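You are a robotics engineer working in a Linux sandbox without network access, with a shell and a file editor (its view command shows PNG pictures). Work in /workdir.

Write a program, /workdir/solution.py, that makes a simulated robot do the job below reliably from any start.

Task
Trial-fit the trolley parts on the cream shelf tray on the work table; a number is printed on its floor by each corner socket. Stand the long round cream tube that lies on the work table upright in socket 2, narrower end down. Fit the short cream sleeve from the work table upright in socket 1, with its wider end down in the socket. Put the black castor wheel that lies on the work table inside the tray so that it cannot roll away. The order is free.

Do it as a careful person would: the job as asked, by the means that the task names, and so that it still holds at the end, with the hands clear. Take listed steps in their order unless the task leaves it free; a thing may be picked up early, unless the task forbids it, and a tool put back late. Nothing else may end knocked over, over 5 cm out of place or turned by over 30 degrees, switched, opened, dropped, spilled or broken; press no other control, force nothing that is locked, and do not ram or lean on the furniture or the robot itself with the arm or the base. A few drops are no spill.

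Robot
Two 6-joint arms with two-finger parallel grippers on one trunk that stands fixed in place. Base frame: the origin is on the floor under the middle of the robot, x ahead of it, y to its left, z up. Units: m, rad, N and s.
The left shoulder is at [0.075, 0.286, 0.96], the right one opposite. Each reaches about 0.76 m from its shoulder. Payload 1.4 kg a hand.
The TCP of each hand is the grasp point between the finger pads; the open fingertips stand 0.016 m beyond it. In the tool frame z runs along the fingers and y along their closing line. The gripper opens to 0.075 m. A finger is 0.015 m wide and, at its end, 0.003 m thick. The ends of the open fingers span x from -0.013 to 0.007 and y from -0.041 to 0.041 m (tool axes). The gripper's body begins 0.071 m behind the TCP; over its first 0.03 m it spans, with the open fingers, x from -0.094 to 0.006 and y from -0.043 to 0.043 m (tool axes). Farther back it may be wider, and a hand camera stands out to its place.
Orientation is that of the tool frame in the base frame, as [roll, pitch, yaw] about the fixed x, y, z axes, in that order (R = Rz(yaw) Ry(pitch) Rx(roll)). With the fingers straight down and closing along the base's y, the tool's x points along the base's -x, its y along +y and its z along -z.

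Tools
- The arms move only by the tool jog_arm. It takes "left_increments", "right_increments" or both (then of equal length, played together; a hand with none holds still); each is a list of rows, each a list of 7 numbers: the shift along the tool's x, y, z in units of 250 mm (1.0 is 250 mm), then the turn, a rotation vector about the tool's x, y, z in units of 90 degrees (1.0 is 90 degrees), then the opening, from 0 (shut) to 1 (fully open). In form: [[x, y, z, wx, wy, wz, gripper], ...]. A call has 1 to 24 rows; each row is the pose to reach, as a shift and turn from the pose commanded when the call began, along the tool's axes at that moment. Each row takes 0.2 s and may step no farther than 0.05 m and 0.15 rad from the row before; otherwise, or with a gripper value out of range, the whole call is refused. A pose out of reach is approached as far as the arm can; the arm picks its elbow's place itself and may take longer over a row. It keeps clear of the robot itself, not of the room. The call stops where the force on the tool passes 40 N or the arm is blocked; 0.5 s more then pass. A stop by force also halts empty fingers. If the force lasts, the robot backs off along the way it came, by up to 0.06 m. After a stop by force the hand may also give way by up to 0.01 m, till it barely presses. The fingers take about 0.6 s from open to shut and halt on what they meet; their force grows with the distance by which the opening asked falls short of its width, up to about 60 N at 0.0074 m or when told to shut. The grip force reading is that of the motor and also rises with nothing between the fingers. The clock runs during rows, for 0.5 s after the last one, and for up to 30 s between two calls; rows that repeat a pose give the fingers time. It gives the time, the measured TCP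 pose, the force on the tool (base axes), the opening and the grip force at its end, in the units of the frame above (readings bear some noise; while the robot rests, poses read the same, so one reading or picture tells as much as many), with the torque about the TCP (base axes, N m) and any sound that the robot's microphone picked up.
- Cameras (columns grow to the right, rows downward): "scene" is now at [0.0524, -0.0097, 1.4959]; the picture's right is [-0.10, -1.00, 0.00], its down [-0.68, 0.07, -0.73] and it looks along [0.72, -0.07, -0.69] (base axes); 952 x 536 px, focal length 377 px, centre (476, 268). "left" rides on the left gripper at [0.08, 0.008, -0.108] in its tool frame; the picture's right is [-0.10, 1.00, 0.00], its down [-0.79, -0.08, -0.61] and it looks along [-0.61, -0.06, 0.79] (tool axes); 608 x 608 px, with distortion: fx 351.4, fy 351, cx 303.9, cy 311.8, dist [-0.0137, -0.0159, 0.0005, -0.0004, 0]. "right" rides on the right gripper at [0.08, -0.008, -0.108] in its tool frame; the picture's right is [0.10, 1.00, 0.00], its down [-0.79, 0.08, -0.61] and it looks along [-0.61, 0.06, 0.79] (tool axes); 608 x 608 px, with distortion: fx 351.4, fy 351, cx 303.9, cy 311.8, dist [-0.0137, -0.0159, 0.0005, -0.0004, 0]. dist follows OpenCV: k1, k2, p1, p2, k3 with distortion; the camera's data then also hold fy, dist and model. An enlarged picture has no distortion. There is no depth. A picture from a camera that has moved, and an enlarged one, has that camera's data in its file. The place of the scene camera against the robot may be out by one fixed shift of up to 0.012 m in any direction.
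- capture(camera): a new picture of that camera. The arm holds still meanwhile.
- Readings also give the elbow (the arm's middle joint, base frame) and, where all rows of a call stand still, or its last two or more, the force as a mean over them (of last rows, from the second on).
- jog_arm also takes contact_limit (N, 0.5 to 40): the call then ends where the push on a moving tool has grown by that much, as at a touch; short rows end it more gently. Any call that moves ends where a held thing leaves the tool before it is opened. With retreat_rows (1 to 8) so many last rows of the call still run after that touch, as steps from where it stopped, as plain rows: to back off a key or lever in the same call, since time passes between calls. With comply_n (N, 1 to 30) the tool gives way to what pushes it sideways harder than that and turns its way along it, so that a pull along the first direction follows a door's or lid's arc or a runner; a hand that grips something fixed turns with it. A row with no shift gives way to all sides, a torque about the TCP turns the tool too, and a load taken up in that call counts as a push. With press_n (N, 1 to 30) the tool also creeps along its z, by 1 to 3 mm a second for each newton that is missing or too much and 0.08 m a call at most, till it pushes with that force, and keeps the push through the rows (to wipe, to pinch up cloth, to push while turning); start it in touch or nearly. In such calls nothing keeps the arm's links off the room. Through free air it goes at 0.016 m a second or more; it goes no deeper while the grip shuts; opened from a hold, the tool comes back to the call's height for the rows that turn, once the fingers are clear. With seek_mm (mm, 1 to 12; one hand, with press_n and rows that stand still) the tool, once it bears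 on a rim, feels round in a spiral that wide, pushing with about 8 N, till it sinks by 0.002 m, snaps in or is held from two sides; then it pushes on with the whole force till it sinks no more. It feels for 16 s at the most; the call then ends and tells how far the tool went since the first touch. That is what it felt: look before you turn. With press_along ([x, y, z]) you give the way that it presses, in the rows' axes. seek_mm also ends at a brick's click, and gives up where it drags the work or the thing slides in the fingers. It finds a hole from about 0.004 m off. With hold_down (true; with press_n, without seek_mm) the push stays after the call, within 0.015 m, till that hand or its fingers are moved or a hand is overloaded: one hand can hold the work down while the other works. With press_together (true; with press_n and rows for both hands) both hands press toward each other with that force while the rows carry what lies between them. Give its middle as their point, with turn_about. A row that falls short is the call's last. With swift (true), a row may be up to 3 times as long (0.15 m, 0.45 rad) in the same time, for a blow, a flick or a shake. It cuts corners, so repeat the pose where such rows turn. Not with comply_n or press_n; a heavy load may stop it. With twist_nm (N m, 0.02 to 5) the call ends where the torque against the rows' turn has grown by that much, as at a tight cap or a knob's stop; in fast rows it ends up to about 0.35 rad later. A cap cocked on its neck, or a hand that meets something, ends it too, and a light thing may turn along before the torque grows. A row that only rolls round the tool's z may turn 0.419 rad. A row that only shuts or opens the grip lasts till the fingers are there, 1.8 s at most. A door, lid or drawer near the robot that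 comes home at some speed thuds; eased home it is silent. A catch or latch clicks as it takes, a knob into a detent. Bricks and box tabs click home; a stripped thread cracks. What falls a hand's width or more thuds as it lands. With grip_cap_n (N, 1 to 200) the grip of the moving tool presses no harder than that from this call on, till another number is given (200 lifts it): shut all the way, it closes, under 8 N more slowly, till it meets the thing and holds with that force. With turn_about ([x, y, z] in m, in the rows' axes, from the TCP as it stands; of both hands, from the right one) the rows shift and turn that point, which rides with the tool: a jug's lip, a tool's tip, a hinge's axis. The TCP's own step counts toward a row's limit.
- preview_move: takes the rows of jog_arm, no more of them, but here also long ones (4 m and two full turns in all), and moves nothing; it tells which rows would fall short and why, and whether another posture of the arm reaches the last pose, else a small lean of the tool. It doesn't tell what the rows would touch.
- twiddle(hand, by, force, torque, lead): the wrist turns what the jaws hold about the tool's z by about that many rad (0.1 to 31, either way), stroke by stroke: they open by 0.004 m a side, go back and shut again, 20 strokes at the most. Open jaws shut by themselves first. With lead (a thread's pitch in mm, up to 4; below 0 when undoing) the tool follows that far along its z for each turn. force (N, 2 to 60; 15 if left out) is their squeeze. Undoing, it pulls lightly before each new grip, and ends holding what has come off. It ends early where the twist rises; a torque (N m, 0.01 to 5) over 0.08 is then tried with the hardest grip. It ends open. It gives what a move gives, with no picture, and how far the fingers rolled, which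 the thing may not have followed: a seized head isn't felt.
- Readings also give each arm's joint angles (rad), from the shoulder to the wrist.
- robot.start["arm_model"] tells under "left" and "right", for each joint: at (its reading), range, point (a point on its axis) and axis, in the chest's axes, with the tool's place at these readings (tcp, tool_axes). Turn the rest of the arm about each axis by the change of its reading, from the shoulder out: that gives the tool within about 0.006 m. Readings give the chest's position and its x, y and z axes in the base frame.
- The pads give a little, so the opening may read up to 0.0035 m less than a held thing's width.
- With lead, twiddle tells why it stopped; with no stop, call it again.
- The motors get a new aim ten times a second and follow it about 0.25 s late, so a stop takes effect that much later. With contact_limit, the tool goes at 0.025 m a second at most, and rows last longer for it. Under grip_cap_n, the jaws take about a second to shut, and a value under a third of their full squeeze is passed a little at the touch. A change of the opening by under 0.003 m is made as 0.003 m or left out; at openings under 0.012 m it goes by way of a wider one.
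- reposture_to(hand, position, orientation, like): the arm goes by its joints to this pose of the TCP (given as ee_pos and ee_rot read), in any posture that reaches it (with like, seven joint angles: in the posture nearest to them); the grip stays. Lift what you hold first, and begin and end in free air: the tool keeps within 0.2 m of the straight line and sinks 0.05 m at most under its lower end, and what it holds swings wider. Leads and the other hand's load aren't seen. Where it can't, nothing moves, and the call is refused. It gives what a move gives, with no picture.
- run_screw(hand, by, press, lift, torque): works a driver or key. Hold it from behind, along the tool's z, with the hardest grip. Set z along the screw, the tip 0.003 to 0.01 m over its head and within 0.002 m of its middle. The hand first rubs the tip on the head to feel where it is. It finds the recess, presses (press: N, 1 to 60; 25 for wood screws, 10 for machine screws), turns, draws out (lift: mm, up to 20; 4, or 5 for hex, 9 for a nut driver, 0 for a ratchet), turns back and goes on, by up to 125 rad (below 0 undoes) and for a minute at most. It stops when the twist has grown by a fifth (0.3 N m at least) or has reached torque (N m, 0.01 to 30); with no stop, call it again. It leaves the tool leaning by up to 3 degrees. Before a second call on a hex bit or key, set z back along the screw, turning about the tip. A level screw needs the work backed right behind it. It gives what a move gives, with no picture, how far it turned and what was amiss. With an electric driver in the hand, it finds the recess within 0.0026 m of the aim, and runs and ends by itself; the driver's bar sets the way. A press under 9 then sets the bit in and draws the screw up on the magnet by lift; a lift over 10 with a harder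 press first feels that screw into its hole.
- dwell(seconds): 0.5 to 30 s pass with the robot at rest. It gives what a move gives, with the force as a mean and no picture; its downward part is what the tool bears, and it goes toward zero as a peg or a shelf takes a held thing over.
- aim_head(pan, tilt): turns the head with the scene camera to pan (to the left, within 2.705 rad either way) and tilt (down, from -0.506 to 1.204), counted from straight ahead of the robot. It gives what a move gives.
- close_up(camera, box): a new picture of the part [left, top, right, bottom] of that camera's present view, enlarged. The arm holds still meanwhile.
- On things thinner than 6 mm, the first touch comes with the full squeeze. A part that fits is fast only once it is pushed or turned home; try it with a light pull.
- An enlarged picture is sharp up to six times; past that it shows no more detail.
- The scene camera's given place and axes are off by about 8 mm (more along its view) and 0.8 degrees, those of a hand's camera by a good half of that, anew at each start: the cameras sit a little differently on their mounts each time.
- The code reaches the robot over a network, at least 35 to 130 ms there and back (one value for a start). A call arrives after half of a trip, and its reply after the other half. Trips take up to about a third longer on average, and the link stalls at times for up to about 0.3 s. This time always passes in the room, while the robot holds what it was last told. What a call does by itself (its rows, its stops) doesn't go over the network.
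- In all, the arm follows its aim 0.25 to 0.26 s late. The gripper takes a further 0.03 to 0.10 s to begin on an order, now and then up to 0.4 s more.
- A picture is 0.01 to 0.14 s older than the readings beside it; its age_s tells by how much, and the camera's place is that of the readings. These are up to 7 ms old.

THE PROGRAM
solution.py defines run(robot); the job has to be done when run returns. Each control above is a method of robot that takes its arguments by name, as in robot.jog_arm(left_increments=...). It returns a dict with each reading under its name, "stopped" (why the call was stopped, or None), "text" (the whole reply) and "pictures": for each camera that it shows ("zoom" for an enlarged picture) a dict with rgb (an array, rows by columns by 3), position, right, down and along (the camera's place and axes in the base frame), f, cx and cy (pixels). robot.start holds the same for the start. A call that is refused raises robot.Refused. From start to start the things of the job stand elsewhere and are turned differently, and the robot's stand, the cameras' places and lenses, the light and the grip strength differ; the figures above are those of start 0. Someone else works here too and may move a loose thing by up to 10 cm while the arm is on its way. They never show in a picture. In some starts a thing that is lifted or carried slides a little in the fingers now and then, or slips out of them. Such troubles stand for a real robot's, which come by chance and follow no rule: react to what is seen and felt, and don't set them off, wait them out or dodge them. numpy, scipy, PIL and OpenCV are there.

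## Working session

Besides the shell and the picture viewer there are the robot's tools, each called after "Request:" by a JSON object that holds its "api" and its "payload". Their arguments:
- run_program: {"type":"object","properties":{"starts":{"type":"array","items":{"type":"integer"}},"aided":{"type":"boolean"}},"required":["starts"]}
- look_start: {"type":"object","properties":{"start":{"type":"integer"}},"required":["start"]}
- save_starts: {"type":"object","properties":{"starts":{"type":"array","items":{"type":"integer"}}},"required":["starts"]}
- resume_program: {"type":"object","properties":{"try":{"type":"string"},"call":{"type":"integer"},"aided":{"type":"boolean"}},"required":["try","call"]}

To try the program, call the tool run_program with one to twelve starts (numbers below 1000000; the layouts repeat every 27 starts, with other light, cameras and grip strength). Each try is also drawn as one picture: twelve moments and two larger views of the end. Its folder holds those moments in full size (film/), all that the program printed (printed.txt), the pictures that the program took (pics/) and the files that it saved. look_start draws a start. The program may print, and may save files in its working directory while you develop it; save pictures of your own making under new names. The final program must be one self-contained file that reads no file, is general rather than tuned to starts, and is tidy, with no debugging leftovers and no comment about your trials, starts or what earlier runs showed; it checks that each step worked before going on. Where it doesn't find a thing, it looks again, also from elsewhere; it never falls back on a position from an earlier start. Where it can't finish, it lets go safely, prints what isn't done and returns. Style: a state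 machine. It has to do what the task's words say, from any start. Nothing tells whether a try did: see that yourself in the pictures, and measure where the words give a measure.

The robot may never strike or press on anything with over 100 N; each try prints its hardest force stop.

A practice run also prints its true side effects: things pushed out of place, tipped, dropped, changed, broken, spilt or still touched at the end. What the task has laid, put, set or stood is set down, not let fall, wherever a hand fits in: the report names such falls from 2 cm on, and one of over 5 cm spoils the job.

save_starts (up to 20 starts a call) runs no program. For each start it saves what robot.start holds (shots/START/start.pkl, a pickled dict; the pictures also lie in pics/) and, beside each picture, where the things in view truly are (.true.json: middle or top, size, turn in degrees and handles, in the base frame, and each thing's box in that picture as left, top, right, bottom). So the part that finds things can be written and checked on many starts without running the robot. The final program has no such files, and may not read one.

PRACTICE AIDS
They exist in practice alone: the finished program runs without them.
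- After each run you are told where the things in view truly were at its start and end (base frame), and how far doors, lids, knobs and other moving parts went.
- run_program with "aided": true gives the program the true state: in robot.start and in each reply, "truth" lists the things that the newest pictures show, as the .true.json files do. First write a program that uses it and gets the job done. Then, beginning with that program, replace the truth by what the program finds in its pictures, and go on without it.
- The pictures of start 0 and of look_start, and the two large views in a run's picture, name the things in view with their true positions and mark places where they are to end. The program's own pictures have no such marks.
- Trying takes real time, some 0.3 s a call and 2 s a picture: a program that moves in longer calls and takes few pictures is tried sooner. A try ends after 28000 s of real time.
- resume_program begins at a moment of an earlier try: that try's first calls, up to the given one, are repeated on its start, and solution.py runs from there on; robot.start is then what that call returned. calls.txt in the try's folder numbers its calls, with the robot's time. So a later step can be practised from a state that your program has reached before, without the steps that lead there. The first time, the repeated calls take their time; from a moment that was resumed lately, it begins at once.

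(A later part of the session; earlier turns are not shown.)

```bash
cd /workdir; cat dev/src/20_vision.py | grep -v '#DBG'
```

```text
# ---------------------------------------------------------------- pictures and edge fitting

RAY_STEPS = np.geomspace(0.0006, 0.1, 22)
WINDOWS = (0.003, 0.002, 0.0012, 0.0008, 0.0005)  # how far edges are sought in each round of a fit
FINE_WINDOWS = (0.001, 0.0006, 0.0004, 0.0003, 0.0002)
SEEN, SURE = 0.52, 0.68  # qualities from which a fit counts, and from which no better one is sought


class View:
    """One picture with the camera's geometry."""

    def __init__(self, picture):
        self.rgb = np.asarray(picture["rgb"])[..., :3].astype(np.float32)
        u, _, vt = np.linalg.svd(np.array([picture[k] for k in ("right", "down", "along")], float))
        self.axes = u @ vt
        self.eye = np.array(picture["position"], float)
        self.focal = np.array([picture["f"], picture.get("fy", picture["f"])], float)
        self.centre = np.array([picture["cx"], picture["cy"]], float) - 0.5
        self.dist = np.array(picture.get("dist", np.zeros(5)), float)
        self.size = np.array(self.rgb.shape[1::-1])
        self.cache = {}

    def shift_frame(self, old, new):
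        """Move the camera as it goes along with a frame from one place to another."""
        self.eye = new.world(old.local(self.eye))
        self.axes = self.axes @ old.rotation @ new.rotation.T
        return self

    @property
    def camera(self):
        return pose(self.eye, self.axes.T)

    def project(self, points):
        local = (np.asarray(points) - self.eye) @ self.axes.T
        flat = local[..., :2] / np.maximum(local[..., 2:], 1e-3)
        x, y = flat[..., 0], flat[..., 1]
        r2 = np.minimum(x * x + y * y, 2.0)
        k1, k2, p1, p2, k3 = self.dist
        gain = 1 + r2 * (k1 + r2 * (k2 + r2 * k3))
        bent = np.stack([x * gain + 2 * p1 * x * y + p2 * (r2 + 2 * x * x),
                         y * gain + 2 * p2 * x * y + p1 * (r2 + 2 * y * y)], -1)
        return bent * self.focal + self.centre

    def ray(self, pixel):
        """Direction through a pixel, scaled to unit depth."""
        flat = (np.asarray(pixel, float) - self.centre) / self.focal
        r2 = np.sum(flat * flat, -1, keepdims=True)
        flat = flat / (1 + r2 * (self.dist[0] + r2 * self.dist[1]))
        return flat @ self.axes[:2] + self.axes[2]

    def on_level(self, pixel, height):
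        ray = self.ray(pixel)
        return self.eye + ray * ((height - self.eye[2]) / np.minimum(ray[..., 2:], -1e-3))

    def depth(self, point):
        return (point - self.eye) @ self.axes[2]

    def pixels_per_metre(self, point):
        return self.focal[0] / max(self.depth(point), 0.03)

    def shows(self, points):
        pixels = self.project(points)
        return np.all((pixels >= 3) & (pixels < self.size - 3), -1) & (self.depth(points) > 0.02)

    def tones(self, blur):
        """Brightness and two colour differences, smoothed."""
        key = ("tones", round(blur, 1))
        if key not in self.cache:
            mix = np.array([[0.33, 0.5, 0.17], [0.8, 0.0, -0.8], [0.6, -0.6, 0.0]], np.float32)
            self.cache[key] = cv2.GaussianBlur(self.rgb @ mix.T, (0, 0), key[1])
        return self.cache[key]

    def edge_maps(self, step):
        """For 16 directions, how clearly an edge runs across them, on a grid of `step` pixels."""
        key = ("edges", step)
        if key not in self.cache:
            tones = self.tones(0.6 * step + 0.3)[::step, ::step]
            level = tones[..., :1] + 25
            gx = cv2.Sobel(tones, cv2.CV_32F, 1, 0, scale=0.125) / level
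            gy = cv2.Sobel(tones, cv2.CV_32F, 0, 1, scale=0.125) / level
            whole = np.sqrt((gx * gx + gy * gy).sum(-1)) + 0.015
            plain, rising = [], []
            for angle in np.arange(16) * np.pi / 8:
                across = gx * np.float32(np.cos(angle)) + gy * np.float32(np.sin(angle))
                size = np.sqrt((across * across).sum(-1))
                ahead, behind = (cv2.warpAffine(size, np.array([[1, 0, s * np.cos(angle)], [0, 1, s * np.sin(angle)]]),
                                                size.shape[::-1], borderMode=cv2.BORDER_REPLICATE) for s in (-2.5, 2.5))
                clear = np.maximum(size - 0.8 * np.minimum(ahead, behind), 0) / whole * (size / whole)
                plain.append(clear)
                rising.append(clear * (across[..., 0] > 0))
            self.cache[key] = plain, rising
        return self.cache[key]


class HandView(View):
    """A picture from a hand's camera in the tool frame; the gripper hides what lies behind it."""
    BODY = np.array(list(itertools.product((-0.094, 0.007), (-0.075, 0.075), (-0.06, -0.09))))

    def __init__(self, picture, camera, gap):
        super().__init__(picture)
        self.eye, self.axes, self.gap = camera.origin, camera.rotation.T, gap
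        fingers = [np.vstack([outline, outline[[0, -1]] - 0.025 * UP]) for outline in Fingers(gap).outlines]
        self.behind_fingers, self.behind_body = self.cover(fingers), self.cover([self.BODY])

    def cover(self, solids):
        mask = np.zeros(self.rgb.shape[:2], np.uint8)
        for corners in solids:
            hull = cv2.convexHull(self.project(corners).astype(np.int32))
            cv2.fillConvexPoly(mask, hull, 1)
            cv2.polylines(mask, [hull], True, 1, int(0.003 * self.pixels_per_metre(np.zeros(3))))
        return mask > 0

    def shows(self, points):
        u, v = np.clip(self.project(points), 0, self.size - 1).astype(int).T
        aside = np.abs(points[:, 1]) > self.gap / 2 - 0.003
        return super().shows(points) & ~self.behind_body[v, u] & ~(self.behind_fingers[v, u] & aside)


def sample(image, pixels):
    pixels = pixels.astype(np.float32)
    return cv2.remap(image, pixels[..., 0], pixels[..., 1], cv2.INTER_LINEAR, borderMode=cv2.BORDER_REPLICATE)


def visible_edges(view, body, blockers=()):
    """Edge points of a body that the camera can see: place, pixel, normal, polarity and group."""
    eye = body.local(view.eye)
    points, tangents, polarity, group = body.shape.edges(eye)
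    points, tangents = body.world(points), tangents @ body.rotation.T
    pixels = view.project(points)
    along = view.project(points + 1e-4 * tangents) - pixels
    length = np.linalg.norm(along, axis=1)
    keep = view.shows(points) & (length > 0.15e-4 * view.pixels_per_metre(body.origin))
    rays = points[:, None] + unit(view.eye - points)[:, None] * RAY_STEPS[:, None]
    keep &= body.distance(rays).min(1) > -2e-4
    for other in blockers:
        keep &= other.distance(rays).min(1) > 1e-3
    normals = np.stack([-along[:, 1], along[:, 0]], 1) / np.maximum(length, 1e-9)[:, None]
    return points[keep], pixels[keep], normals[keep], polarity[keep], group[keep]


def match(view, guesses, reach, blockers=(), grain=0.0015, level=False):
    """Slide the outline of each guess over the picture by up to `reach` metres; best first.

    A guess keeps its distance from the camera, or with `level` its height.
    """
    outlines = [(guess, *visible_edges(view, guess, blockers)) for guess in guesses]
    outlines = [outline for outline in outlines if len(outline[1]) >= 12]
    if not outlines:
        return []
    scale = view.pixels_per_metre(outlines[0][1].mean(0))
    step = int(np.clip(round(scale * grain), 1, 4))
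    n = int(np.ceil(reach * scale / step))
    maps = [[cv2.copyMakeBorder(m, n, n + 1, n, n + 1, cv2.BORDER_CONSTANT, value=0.15) for m in kind]
            for kind in view.edge_maps(step)]
    offsets = np.arange(-n, n + 1) / n
    pull = 0.04 * (offsets[:, None] ** 2 + offsets ** 2).astype(np.float32)
    found = []
    for guess, points, pixels, normals, polarity, group in outlines:
        turn = np.arctan2(normals[:, 1], normals[:, 0]) + np.pi * (polarity < 0)
        bins = np.round(turn * 8 / np.pi).astype(int) % 16
        weights = 1 / np.sqrt(np.bincount(group)[group] + 4.0)
        total = np.zeros_like(pull)
        for (u, v), b, signed, w in zip(np.round(pixels / step).astype(int), bins, polarity != 0, weights):
            cv2.scaleAdd(maps[int(signed)][b][v:v + 2 * n + 1, u:u + 2 * n + 1], w, total, total)
        total = total / weights.sum() - pull
        v, u = np.unravel_index(total.argmax(), total.shape)
        middle = points.mean(0)
        pixel = view.project(middle) + step * np.array([u - n, v - n])
        there = view.on_level(pixel, middle[2]) if level else view.eye + view.ray(pixel) * view.depth(middle)
        found.append((float(total[v, u]), guess.moved(there - middle)))
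    return [body for _, body in sorted(found, key=lambda item: -item[0])]


def find_edges(view, pixels, normals, polarity, window):
    """Offset along each normal to the likeliest edge within `window` pixels, and its contrast."""
    blur = float(np.clip(window / 5, 0.7, 3.0))
    offsets = np.linspace(-1.3 * window - 1, 1.3 * window + 1, 41)
    spacing = offsets[1] - offsets[0]
    line = pixels[:, None] + normals[:, None] * offsets[:, None]
    tangent = normals[:, None, ::-1] * [1, -1]
    profile = sum(sample(view.tones(blur), line + t * tangent) for t in (-2.4, -1.2, 0, 1.2, 2.4)) / 5
    slope = np.gradient(profile, spacing, axis=1)
    size = np.linalg.norm(slope, axis=2)
    size = np.where(polarity[:, None] * slope[..., 0] < 0, 0.2 * size, size)
    peak = (size[:, 1:-1] >= size[:, :-2]) & (size[:, 1:-1] > size[:, 2:])
    rating = peak * size[:, 1:-1] * np.exp(-(offsets[1:-1] / window) ** 2)
    rows, best = np.arange(len(pixels)), rating.argmax(1) + 1
    before, at, after = (size[rows, best + d] for d in (-1, 0, 1))
    vertex = 0.5 * (before - after) / np.minimum(before - 2 * at + after, -1e-6)
    offset = offsets[best] + spacing * np.clip(vertex, -1, 1)
    contrast = (rating.max(1) > 0) * (at - 0.7 * np.quantile(size, 0.25, axis=1))
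    return offset, contrast * 2.5 * np.hypot(blur, 0.7) / (profile[rows, best, 0] + 25)


def fit(views, body, shift_sd, turn_sd, blockers=(), windows=WINDOWS):
    """Move a body until its edges lie on those in the pictures. Sets its `support` per edge group."""
    prior = 1 / np.concatenate([np.broadcast_to(shift_sd, 3), np.broadcast_to(turn_sd, 3)]) ** 2
    body, travelled = replace(body, support={}), np.zeros(6)
    for window in windows:
        rows = []
        for view in views:
            points, pixels, normals, polarity, group = visible_edges(view, body, blockers)
            if len(points) == 0:
                continue
            wide = max(max(window, 2 * body.shape.play) * view.pixels_per_metre(points.mean(0)), 1.5)
            offset, contrast = find_edges(view, pixels, normals, polarity, wide)
            nudged = view.project(points[:, None] + 1e-5 * np.eye(3))
            slide = np.sum((nudged - pixels[:, None]) * normals[:, None], -1) / 1e-5
            jacobian = np.hstack([slide, np.cross(points - body.origin, slide)])
            rows.append((jacobian / wide, offset / wide, contrast, group))
        if not rows:
            break
        jacobian, offset, contrast, group = (np.concatenate(column) for column in zip(*rows))
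        trust = contrast ** 2 / (contrast ** 2 + 1.5 * body.shape.faint ** 2)
        change = np.zeros(6)
        for width in (1.0, 0.6, 0.35, 0.25):
            miss = offset - jacobian @ change
            weight = trust / (1 + (miss / width) ** 2) / 0.7 ** 2
            change = np.linalg.solve(jacobian.T @ (jacobian * weight[:, None]) + np.diag(prior),
                                     jacobian.T @ (weight * offset) - prior * travelled)
        travelled += change
        body = body.moved(change[:3], turn_by(change[3:]))
        hit = np.clip(contrast / body.shape.faint, 0, 1) ** 2 * np.exp(-((offset - jacobian @ change) / 0.5) ** 2)
        hit *= min(len(hit) / 60, 1)
        body.support = {int(g): float(hit[group == g].mean()) for g in np.unique(group) if (group == g).sum() >= 4}
    return body


def sharpened(views, body, blockers):
    """A found body fitted more finely to an enlarged picture."""
    return replace(fit(views, body, 0.003, 0.03, blockers, FINE_WINDOWS), support=body.support)


def shows_foot(tube):
    return max(tube.support.get(group, 0) for group in POST_FOOT) > 0.4


def with_foot_fitted(view, tube, blockers):
    """The long tube's plain sides fit anywhere along it, so it is slid until its narrow end, if in view, fits too."""
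    slid = [fit([view], tube.moved(by * tube.axis), 0.01, 0.06, blockers) for by in np.arange(-11, 12) * 0.004]
    return max([tube, *filter(shows_foot, slid)], key=lambda body: (body.quality - 0.4) * len(body.support))


def best_of(bodies, least=0.0):
    return max((body for body in bodies if body and body.quality > least), key=lambda body: body.quality, default=None)


def locate(views, guesses, reach, shift_sd, turn_sd, blockers=(), tries=4, grain=0.0015, level=False):
    """Match the guesses in the first picture and fit them to all: the likeliest `tries`, then on until one is sure."""
    best = None
    for count, body in enumerate(match(views[0], guesses, reach, blockers, grain, level), 1):
        best = best_of([best, fit(views, body, shift_sd, turn_sd, blockers)])
        if count >= tries and best and best.quality > SURE:
            break
    return best
```

```bash
cd /workdir; cat dev/src/30_survey.py | grep -v '#DBG'
```

```text
# ---------------------------------------------------------------- the survey with the head camera

CELL = 0.004
GRID = np.dstack([*np.meshgrid(np.arange(0.0, 1.3, CELL), np.arange(-1.0, 1.0, CELL))])
DIGIT_PLACE = np.array([0.131, 0.216, FLOOR - RIM])
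DIGIT_STROKES = {  # in millimetres
    1: [(-4.5, 4.3), (0, 7.5), (0, -7.3), (-5, -7.3), (5.3, -7.3)],
    2: [(-4.3, 4), (-3, 6.8), (0, 7.5), (3.2, 6.6), (4.2, 4), (3, 1), (-4.5, -6), (-4.5, -7.3), (5, -7.3)],
    3: [(-4.3, 4.6), (-2.5, 7), (1, 7.4), (4, 5.5), (3.5, 2), (-0.5, 0.3), (3.8, -1.3), (4.5, -4.7), (2, -7.3),
        (-2, -7.3), (-4.7, -4.5)],
    4: [(3, -8), (3, 7.5), (1.5, 7.5), (-5.5, -3.5), (6, -3.5)],
}
REST_LEANS = {SLEEVE: (0, np.pi / 2, np.pi), CASTOR: (0, 0.25, 0.5, 0.8, 1.15, np.pi / 2)}
AHEAD = (np.abs(GRID[..., 0] - 0.55) < 0.3) & (np.abs(GRID[..., 1]) < 0.7)
NEARBY = np.hypot(GRID[..., 0], np.abs(GRID[..., 1]) - 0.3) < 1.0


def at_height(flat, height):
    return np.concatenate([flat, np.full((*flat.shape[:-1], 1), height)], -1)


def on_grid(values, points):
    """The values of the grid's cells under points."""
    cells = np.clip(np.round((points[..., :2] - GRID[0, 0]) / CELL), 0, np.array(values.shape[::-1]) - 1).astype(int)
    return values[cells[..., 1], cells[..., 0]]


def grown(mask, by):
    """A mask on the grid widened by `by` metres, or narrowed if that is negative."""
    size = 2 * round(abs(by) / CELL) + 1
    kernel = cv2.getStructuringElement(cv2.MORPH_ELLIPSE, (size, size))
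    return (cv2.dilate if by > 0 else cv2.erode)(mask.astype(np.uint8), kernel) > 0


def oblongs(evidence, length, width, count, least):
    """Middles and headings of the oblongs that the evidence on the grid fills best, with little around them."""
    half = np.ceil((np.hypot(length, width) / 2 + 0.03) / CELL)
    x, y = np.meshgrid(*[np.arange(-half, half + 1) * CELL] * 2)
    headings = circle(int(600 * abs(length - width)) + 2) / 2
    scores = []
    for heading in headings:
        c, s = np.cos(heading), np.sin(heading)
        beyond = np.maximum(np.abs(x * c + y * s) - length / 2, np.abs(y * c - x * s) - width / 2)
        inner, around = beyond < 0, (beyond > 0.012) & (beyond < 0.028)
        kernel = inner / inner.sum() - around / around.sum()
        scores.append(cv2.filter2D(evidence.astype(np.float32), -1, kernel, borderType=cv2.BORDER_REPLICATE))
    best, which = np.max(scores, 0) * NEARBY, np.argmax(scores, 0)
    found = []
    while len(found) < count and best.max() > least:
        cell = np.unravel_index(best.argmax(), best.shape)
        found.append((GRID[cell], headings[which[cell]]))
        best[norm(GRID - GRID[cell]) < 0.05] = 0
    return found


def digit_scores(view, tray, corner):
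    """How like each digit the print by a socket is, whichever way up it stands."""
    span = np.arange(-36, 37) * 0.0005
    middle = DIGIT_PLACE * np.append(np.sign(Tray.CORNERS[corner, :2]), 1)
    points = tray.world(at_height(np.dstack(np.meshgrid(span, -span)), 0) + middle)
    ink = -sample(view.tones(1.0)[..., 0], view.project(points))
    scores = {}
    for digit, stroke in DIGIT_STROKES.items():
        drawn = np.zeros((45, 45), np.float32)
        cv2.polylines(drawn, [np.round(np.multiply(stroke, (2, -2)) + 22).astype(np.int32)], False, 1.0, 5)
        drawn = cv2.GaussianBlur(drawn, (0, 0), 1.0)
        scores[digit] = max(cv2.matchTemplate(ink, np.rot90(drawn, k).copy(), cv2.TM_CCOEFF_NORMED).max()
                            for k in range(4))
    return scores


class TopView:
    """A wide picture laid out on the grid, sorted by colour against that of the cells in `table`."""

    def __init__(self, view, table=AHEAD):
        points = at_height(GRID, TABLE + 0.02)
        colours, shown = sample(cv2.GaussianBlur(view.rgb, (0, 0), 0.6), view.project(points)), view.shows(points)
        usual = np.median(colours[shown & table if (shown & table).any() else shown], 0)
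        logs = np.log((colours + 6) / (usual + 6))
        light, warmth, green = logs.mean(2), logs[..., 0] - logs[..., 2], logs[..., 1] - logs[..., 0]
        yellowish = (warmth > 0.09) & (warmth < 0.6) & (green > -0.25) & (light > -0.6)
        overexposed = np.median(colours, 2) > max(240, (np.median(usual) + 255) / 2)
        self.cream = shown & (yellowish | overexposed | (light > 0.3))
        dark = (shown & (light < -0.6)).astype(np.uint8)
        beam = cv2.morphologyEx(dark, cv2.MORPH_OPEN, np.ones((int(0.12 / CELL) | 1, 1), np.uint8)) > 0
        self.stand = grown(beam & (GRID[..., 0] < 0.22), CELL)  # the cells that the robot's stand hides
        self.dark = grown(grown((dark > 0) & ~self.stand, 0.008), -0.008)
        self.bare = shown & ~overexposed & (np.abs(warmth) < 0.09) & (np.abs(green) < 0.09) & (np.abs(light) < 0.5)


class TableView(View):
    """A picture in the base frame, in which the robot's stand hides what lies behind some cells of the grid."""

    def __init__(self, picture, stand):
        super().__init__(picture)
        self.stand = stand

    def shows(self, points):
        return super().shows(points) & ~on_grid(self.stand, self.on_level(self.project(points), TABLE + 0.02))


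@dataclass
class Scene:
    """What one survey found: the tray, the corner of each number, the parts, and the bare table on the grid."""
    tray: Body
    corners: dict
    parts: dict
    bare: np.ndarray

    def socket(self, number):
        return socket_of(self.tray, self.corners[number])

    def others(self, shape):
        return [self.tray] + [body for key, body in self.parts.items() if key is not shape]

    def rides(self, body):
        return self.tray.shape.outline(self.tray.local(body.origin)) < 0.01

    def with_tray_at(self, tray):
        parts = {shape: body.inside(self.tray).carried_by(tray) if self.rides(body) else body
                 for shape, body in self.parts.items()}
        return replace(self, tray=tray, parts=parts)


class Surveyor:
    """Finds the tray, its numbers and the parts. The level tray also shows how the head camera's mount is off."""

    def __init__(self, robot):
        self.robot = robot
        self.camera = self.wide = self.stand = self.tray = self.corners = None
        self.mounts = {}  # where each camera truly is, seen from where it is said to be
        self.refuted = []  # sightings of parts that a hand's camera didn't bear out from close by
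        self.zooms = {}

    def view(self, picture):
        view, mount = TableView(picture, self.stand), self.mounts.get(self.camera)
        return view.shift_frame(view.camera, mount.carried_by(view.camera)) if mount else view

    def capture(self, camera):
        picture = self.robot.capture(camera=camera)["pictures"][camera]
        self.camera, self.zooms, self.stand = camera, {}, np.zeros_like(AHEAD)
        self.wide = self.view(picture)
        return picture

    def zoom(self, point, wider=1.0):
        half = wider * np.array([80, 45] if self.camera == "scene" else [100, 100])
        middle = np.clip(self.wide.project(point), half, self.wide.size - half - 1).astype(int)
        box = tuple(int(v) for v in (*(middle - half), *(middle + half)))
        box = next((taken for taken in self.zooms if np.abs(np.subtract(taken, box)).max() <= 12), box)
        if box not in self.zooms:
            self.zooms[box] = self.robot.close_up(camera=self.camera, box=list(box))["pictures"]["zoom"]
        return self.view(self.zooms[box])

    def survey(self, pan, tilt, last):
        """Look at the table with the head; `last` is the scene as it was last known. None if the tray isn't seen."""
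        self.robot.aim_head(pan=pan, tilt=tilt)
        picture = self.capture("scene")
        if not self.find_tray():
            return None
        self.wide = self.view(picture)
        top, tray_area = TopView(self.wide), self.tray_area()
        self.stand, expected = top.stand, last.with_tray_at(self.tray).parts if last else {}
        parts = self.find_parts({}, top.dark, top.cream & ~tray_area, expected, SEEN)
        bare = top.bare | tray_area
        for body in parts.values():
            bare |= self.area_of(body, 0.02)
        return Scene(self.tray, self.corners, parts, grown(grown(bare, 0.008), -0.008))

    def search(self, arm, scene):
        """The parts of a scene, with those added that a hand's camera finds from where it is."""
        picture = self.capture(arm.name)
        self.mounts[arm.name] = arm.camera.carried_by(arm.tool).inside(View(picture).camera)
        self.wide = self.view(picture)
        tray_area = self.tray_area()
        top = TopView(self.wide, scene.bare & ~tray_area)
        self.stand, near = top.stand, grown(scene.bare, 0.06) & (norm(GRID - self.wide.eye[:2]) < 0.65)
        return self.find_parts(scene.parts, top.dark & near, top.cream & near & ~tray_area, {}, SURE)

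    def find_parts(self, known, dark, cream, expected, least):
        parts = dict(known)
        for shape, evidence in ((CASTOR, dark), (POST, cream), (SLEEVE, cream)):
            if shape is SLEEVE and POST in parts:
                evidence = evidence & ~self.area_of(parts[POST], 0.006)
            blockers = [self.tray, *parts.values()]
            body = shape not in parts and self.find_part(shape, evidence, expected.get(shape), blockers, least)
            if body:
                parts[shape] = self.toward_stem(body) if shape is CASTOR and body.lean < 0.2 else body
        return parts

    def find_tray(self):
        found = oblongs(TopView(self.wide).cream, 0.58, 0.4, 1, 0.15)
        if not found:
            return False
        (middle, heading), = found
        guess = Body(Tray(), np.append(middle, RIM), turn_about(2, heading - np.pi / 2))
        if self.tray and guess.rotation[:, 0] @ self.tray.rotation[:, 0] < 0:
            guess = guess.moved(0, turn_about(2, np.pi))
        first = "scene" not in self.mounts
        slack = 1.0 if first else 0.05
        spread = np.array([0.03, 0.03, 0.015 * slack, 0.02 * slack, 0.02 * slack, 0.1])
        views = [self.zoom(place - 0.015 * UP) for place in guess.world(Tray.CORNERS)]
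        sockets = [locate([view], [socket_of(guess, i)], 0.055, 0.003 + 0.007 * first, 0.005, level=True)
                   for i, view in enumerate(views)]
        seen = {i: socket for i, socket in enumerate(sockets) if socket and socket.quality > 0.3}
        tray = None
        for count in (4, 3) if first else (4, 3, 2):
            for corners in itertools.combinations(seen, count):
                if not tray or tray.quality < 0.6:
                    rough = self.tray_on(guess, {i: seen[i] for i in corners}, spread)
                    tray = best_of([tray, fit(views, rough, spread[:3], spread[3:])], 0.4)
        if not tray:
            return False
        if not self.corners and not self.read_numbers(views, tray):
            return False
        level = tray.moved(0, turn_onto(tray.axis, UP), self.wide.eye if first else None)
        self.tray = level.moved((RIM - level.origin[2]) * UP)
        if first:
            given = self.wide.camera
            self.mounts["scene"] = given.inside(tray).carried_by(self.tray).inside(given)
        return True

    def tray_on(self, guess, sockets, spread):
        """The tray moved so that its sockets lie in the directions in which they were seen."""
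        bearings = unit(np.array([socket.origin for socket in sockets.values()]) - self.wide.eye)

        def misses(x):
            places = guess.moved(x[:3], turn_by(x[3:])).world(Tray.CORNERS[list(sockets)])
            return np.append((unit(places - self.wide.eye) - bearings) / 0.0005, x / spread)

        x = least_squares(misses, np.zeros(6), x_scale=spread).x
        return guess.moved(x[:3], turn_by(x[3:]))

    def read_numbers(self, views, tray):
        scores = [digit_scores(view, tray, corner) for corner, view in enumerate(views)]
        orders = sorted((sum(own[digit] for own, digit in zip(scores, order)), order)
                        for order in itertools.permutations(DIGIT_STROKES))
        if orders[-1][0] > max(2.4, orders[-2][0] + 0.1):
            self.corners = {digit: corner for corner, digit in enumerate(orders[-1][1])}
        return bool(self.corners)

    def seen_at(self, height):
        """The points at a height that the camera sees in each cell of the grid."""
        rays = at_height(GRID, TABLE + 0.02) - self.wide.eye
        return self.wide.eye + rays * (height - self.wide.eye[2]) / rays[..., 2:]

    def tray_area(self):
        outlines = [Tray().outline(self.tray.local(self.seen_at(height))) for height in (TABLE, RIM)]
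        return np.minimum(*outlines) < 0.026

    def area_of(self, body, margin):
        rays = unit(self.seen_at(TABLE) - self.wide.eye)
        gaps = [norm(np.cross(rays, ball - self.wide.eye)) for ball in body.world(body.shape.spine)]
        return np.min(gaps, 0) < body.shape.radius + margin

    def find_part(self, shape, evidence, expected, blockers, least):
        best = self.find_seated(shape, blockers) if shape in SOCKET_NUMBER else None
        if best and expected and norm(best.origin - expected.origin) < 0.015:
            return best
        for bodies in self.sightings(shape, evidence, expected, blockers):
            best = best_of([best, *(body for body in bodies if self.rests(body) and not self.is_refuted(body))])
            if best and best.quality > (0.55 if expected and norm(best.origin - expected.origin) < 0.01 else SURE):
                break
        return best_of([best], least)

    def find_seated(self, shape, blockers):
        """A tube in its socket, unless the empty socket fits better. The sleeve leaves much of that in view."""
        socket = socket_of(self.tray, self.corners[SOCKET_NUMBER[shape]])
        views = [self.zoom(socket.origin)]
        empty = fit(views, socket, 0.001, 0.005, blockers[1:], WINDOWS[2:])
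        guesses = [seated(shape, socket, depth) for depth in (SOCKET_DEPTH, 0.015, 0.01)]
        return best_of((fit(views, guess, 0.002, 0.02, blockers, WINDOWS[1:]) for guess in guesses),
                       max(empty.quality - 0.22 * (shape is SLEEVE), 0.3))

    def toward_stem(self, castor):
        """A castor that lies flat is given a slight lean toward its stem, as it has when it rests on that."""
        guesses = [Body(STEM, castor.origin + side * STEM_OFFSET * frame[:, 1], frame)
                   for frame in leaning(circle(48), np.pi / 2) for side in (-1, 1)]
        view, blockers = self.zoom(castor.origin), [castor, self.tray]
        matches = match(view, guesses, 0.002, blockers, grain=0.001)[:12]
        stem = best_of(fit([view], body, 0.002, 0.05, blockers, WINDOWS[2:]) for body in matches)
        x, y, _ = stem.world(STEM.spine[-1]) - castor.origin if stem else castor.axis
        return replace(castor, rotation=leaning(np.arctan2(y, x), 0.01))

    def rests(self, body):
        """Whether a body touches the table or the tray without sinking into them."""
        skin = body.world(body.shape.skin)
        clearance = min(self.tray.distance(skin).min(), skin[:, 2].min() - TABLE)
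        return abs(clearance - 0.002) < (0.008 if self.camera == "scene" else 0.03)

    def is_refuted(self, body):
        return sum(other.shape is body.shape and norm(other.origin - body.origin) < 0.025 for other in self.refuted) > 1

    def sightings(self, shape, evidence, expected, blockers):
        """Fits where the part was last known, and wherever the wide picture hints at it."""
        if expected:
            yield self.examine([expected], blockers)
        size = (0.34, 0.036) if shape is POST else (0.045, 0.045)
        for middle, heading in itertools.chain(oblongs(evidence, *size, 5, 0.2), self.scan_tray(shape, blockers[1:])):
            spot = np.append(middle, TABLE + 0.02)
            if shape is POST:
                yield [body for turn in (0, np.pi) for body in self.examine(self.lying(spot, heading + turn), blockers)]
            else:
                yield self.examine(self.resting(shape, spot), blockers)

    def scan_tray(self, shape, parts):
        """Middles and headings at which a tube's outline fits best in the tray, where its colour doesn't show it."""
        if shape is CASTOR:
            return
        view, guesses, taken = self.zoom(self.tray.origin, 2.6), [], []
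        for x, y in itertools.product(np.linspace(-0.15, 0.15, 6), np.linspace(-0.24, 0.24, 9)):
            spot = self.tray.world(np.array([x, y, FLOOR + 0.025 - RIM]))
            guesses += self.resting(shape, spot) if shape is SLEEVE else [
                Body(POST, spot - POST.length / 2 * frame[:, 2], frame) for frame in leaning(circle(80) / 2, np.pi / 2)]
        for body in match(view, guesses, 0.035, grain=0.0025, level=True):
            spine = body.world(shape.spine)
            on_wall = np.abs(Tray().outline(self.tray.local(spine)) - Tray.WALL) < 0.015
            is_new = all(other.distance(spine).mean() > 0.012 + other.shape.bulge for other in parts + taken)
            if on_wall.mean() < 0.5 and is_new:
                taken.append(body)
                yield self.wide.on_level(self.wide.project(spine.mean(0)), TABLE + 0.02)[:2], body.heading
            if len(taken) == 5:
                return

    def resting(self, shape, spot):
        """Guesses at a small part, in all the ways it can rest."""
        ground = ground_under(self.tray, spot)
        guesses = [Body(shape, spot * FLAT + (ground + rest_height(shape, lean)) * UP, leaning(heading, lean))
                   for lean in REST_LEANS[shape] for heading in circle(1 + int(24 * np.sin(lean)))]
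        return [body.moved((spot - body.world(shape.spine).mean(0)) * FLAT) for body in guesses]

    def lying(self, spot, heading):
        """Guesses at the long tube, lying flat, propped up at one end, or across the tray's rim."""
        guesses = []
        for slope, rise in ((0, 0), (-0.1, 0.017), (0.1, 0.017), (-0.2, 0.034), (0.2, 0.034), (0, 0.043)):
            middle = self.wide.on_level(self.wide.project(spot), spot[2] + rise)
            frames = leaning(heading + np.array([0, -0.03, 0.03]), np.pi / 2 - slope)
            guesses += [Body(POST, middle - POST.length / 2 * frame[:, 2], frame) for frame in frames]
        return guesses

    def examine(self, guesses, blockers):
        """Fit the likeliest guesses in an enlarged picture; for the long tube, in one of each end."""
        spine = guesses[0].world(guesses[0].shape.spine)
        if guesses[0].shape is not POST:
            view = self.zoom(spine.mean(0))
            matches = match(view, guesses, 0.035, blockers, level=True)[:8] + guesses[:1]
            return [fit([view], body, (0.01, 0.01, 0.003), 0.1, blockers) for body in matches]
        views = [self.zoom(end) for end in spine[[0, -1]]]
        matches = match(views[0], guesses, 0.05, blockers, level=True)[:4] + guesses[:1]
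        return [fit(views, fit(views[:1], body, 0.01, 0.05, blockers), 0.01, 0.05, blockers, (0.008, 0.005, *WINDOWS))
                for body in matches]
```

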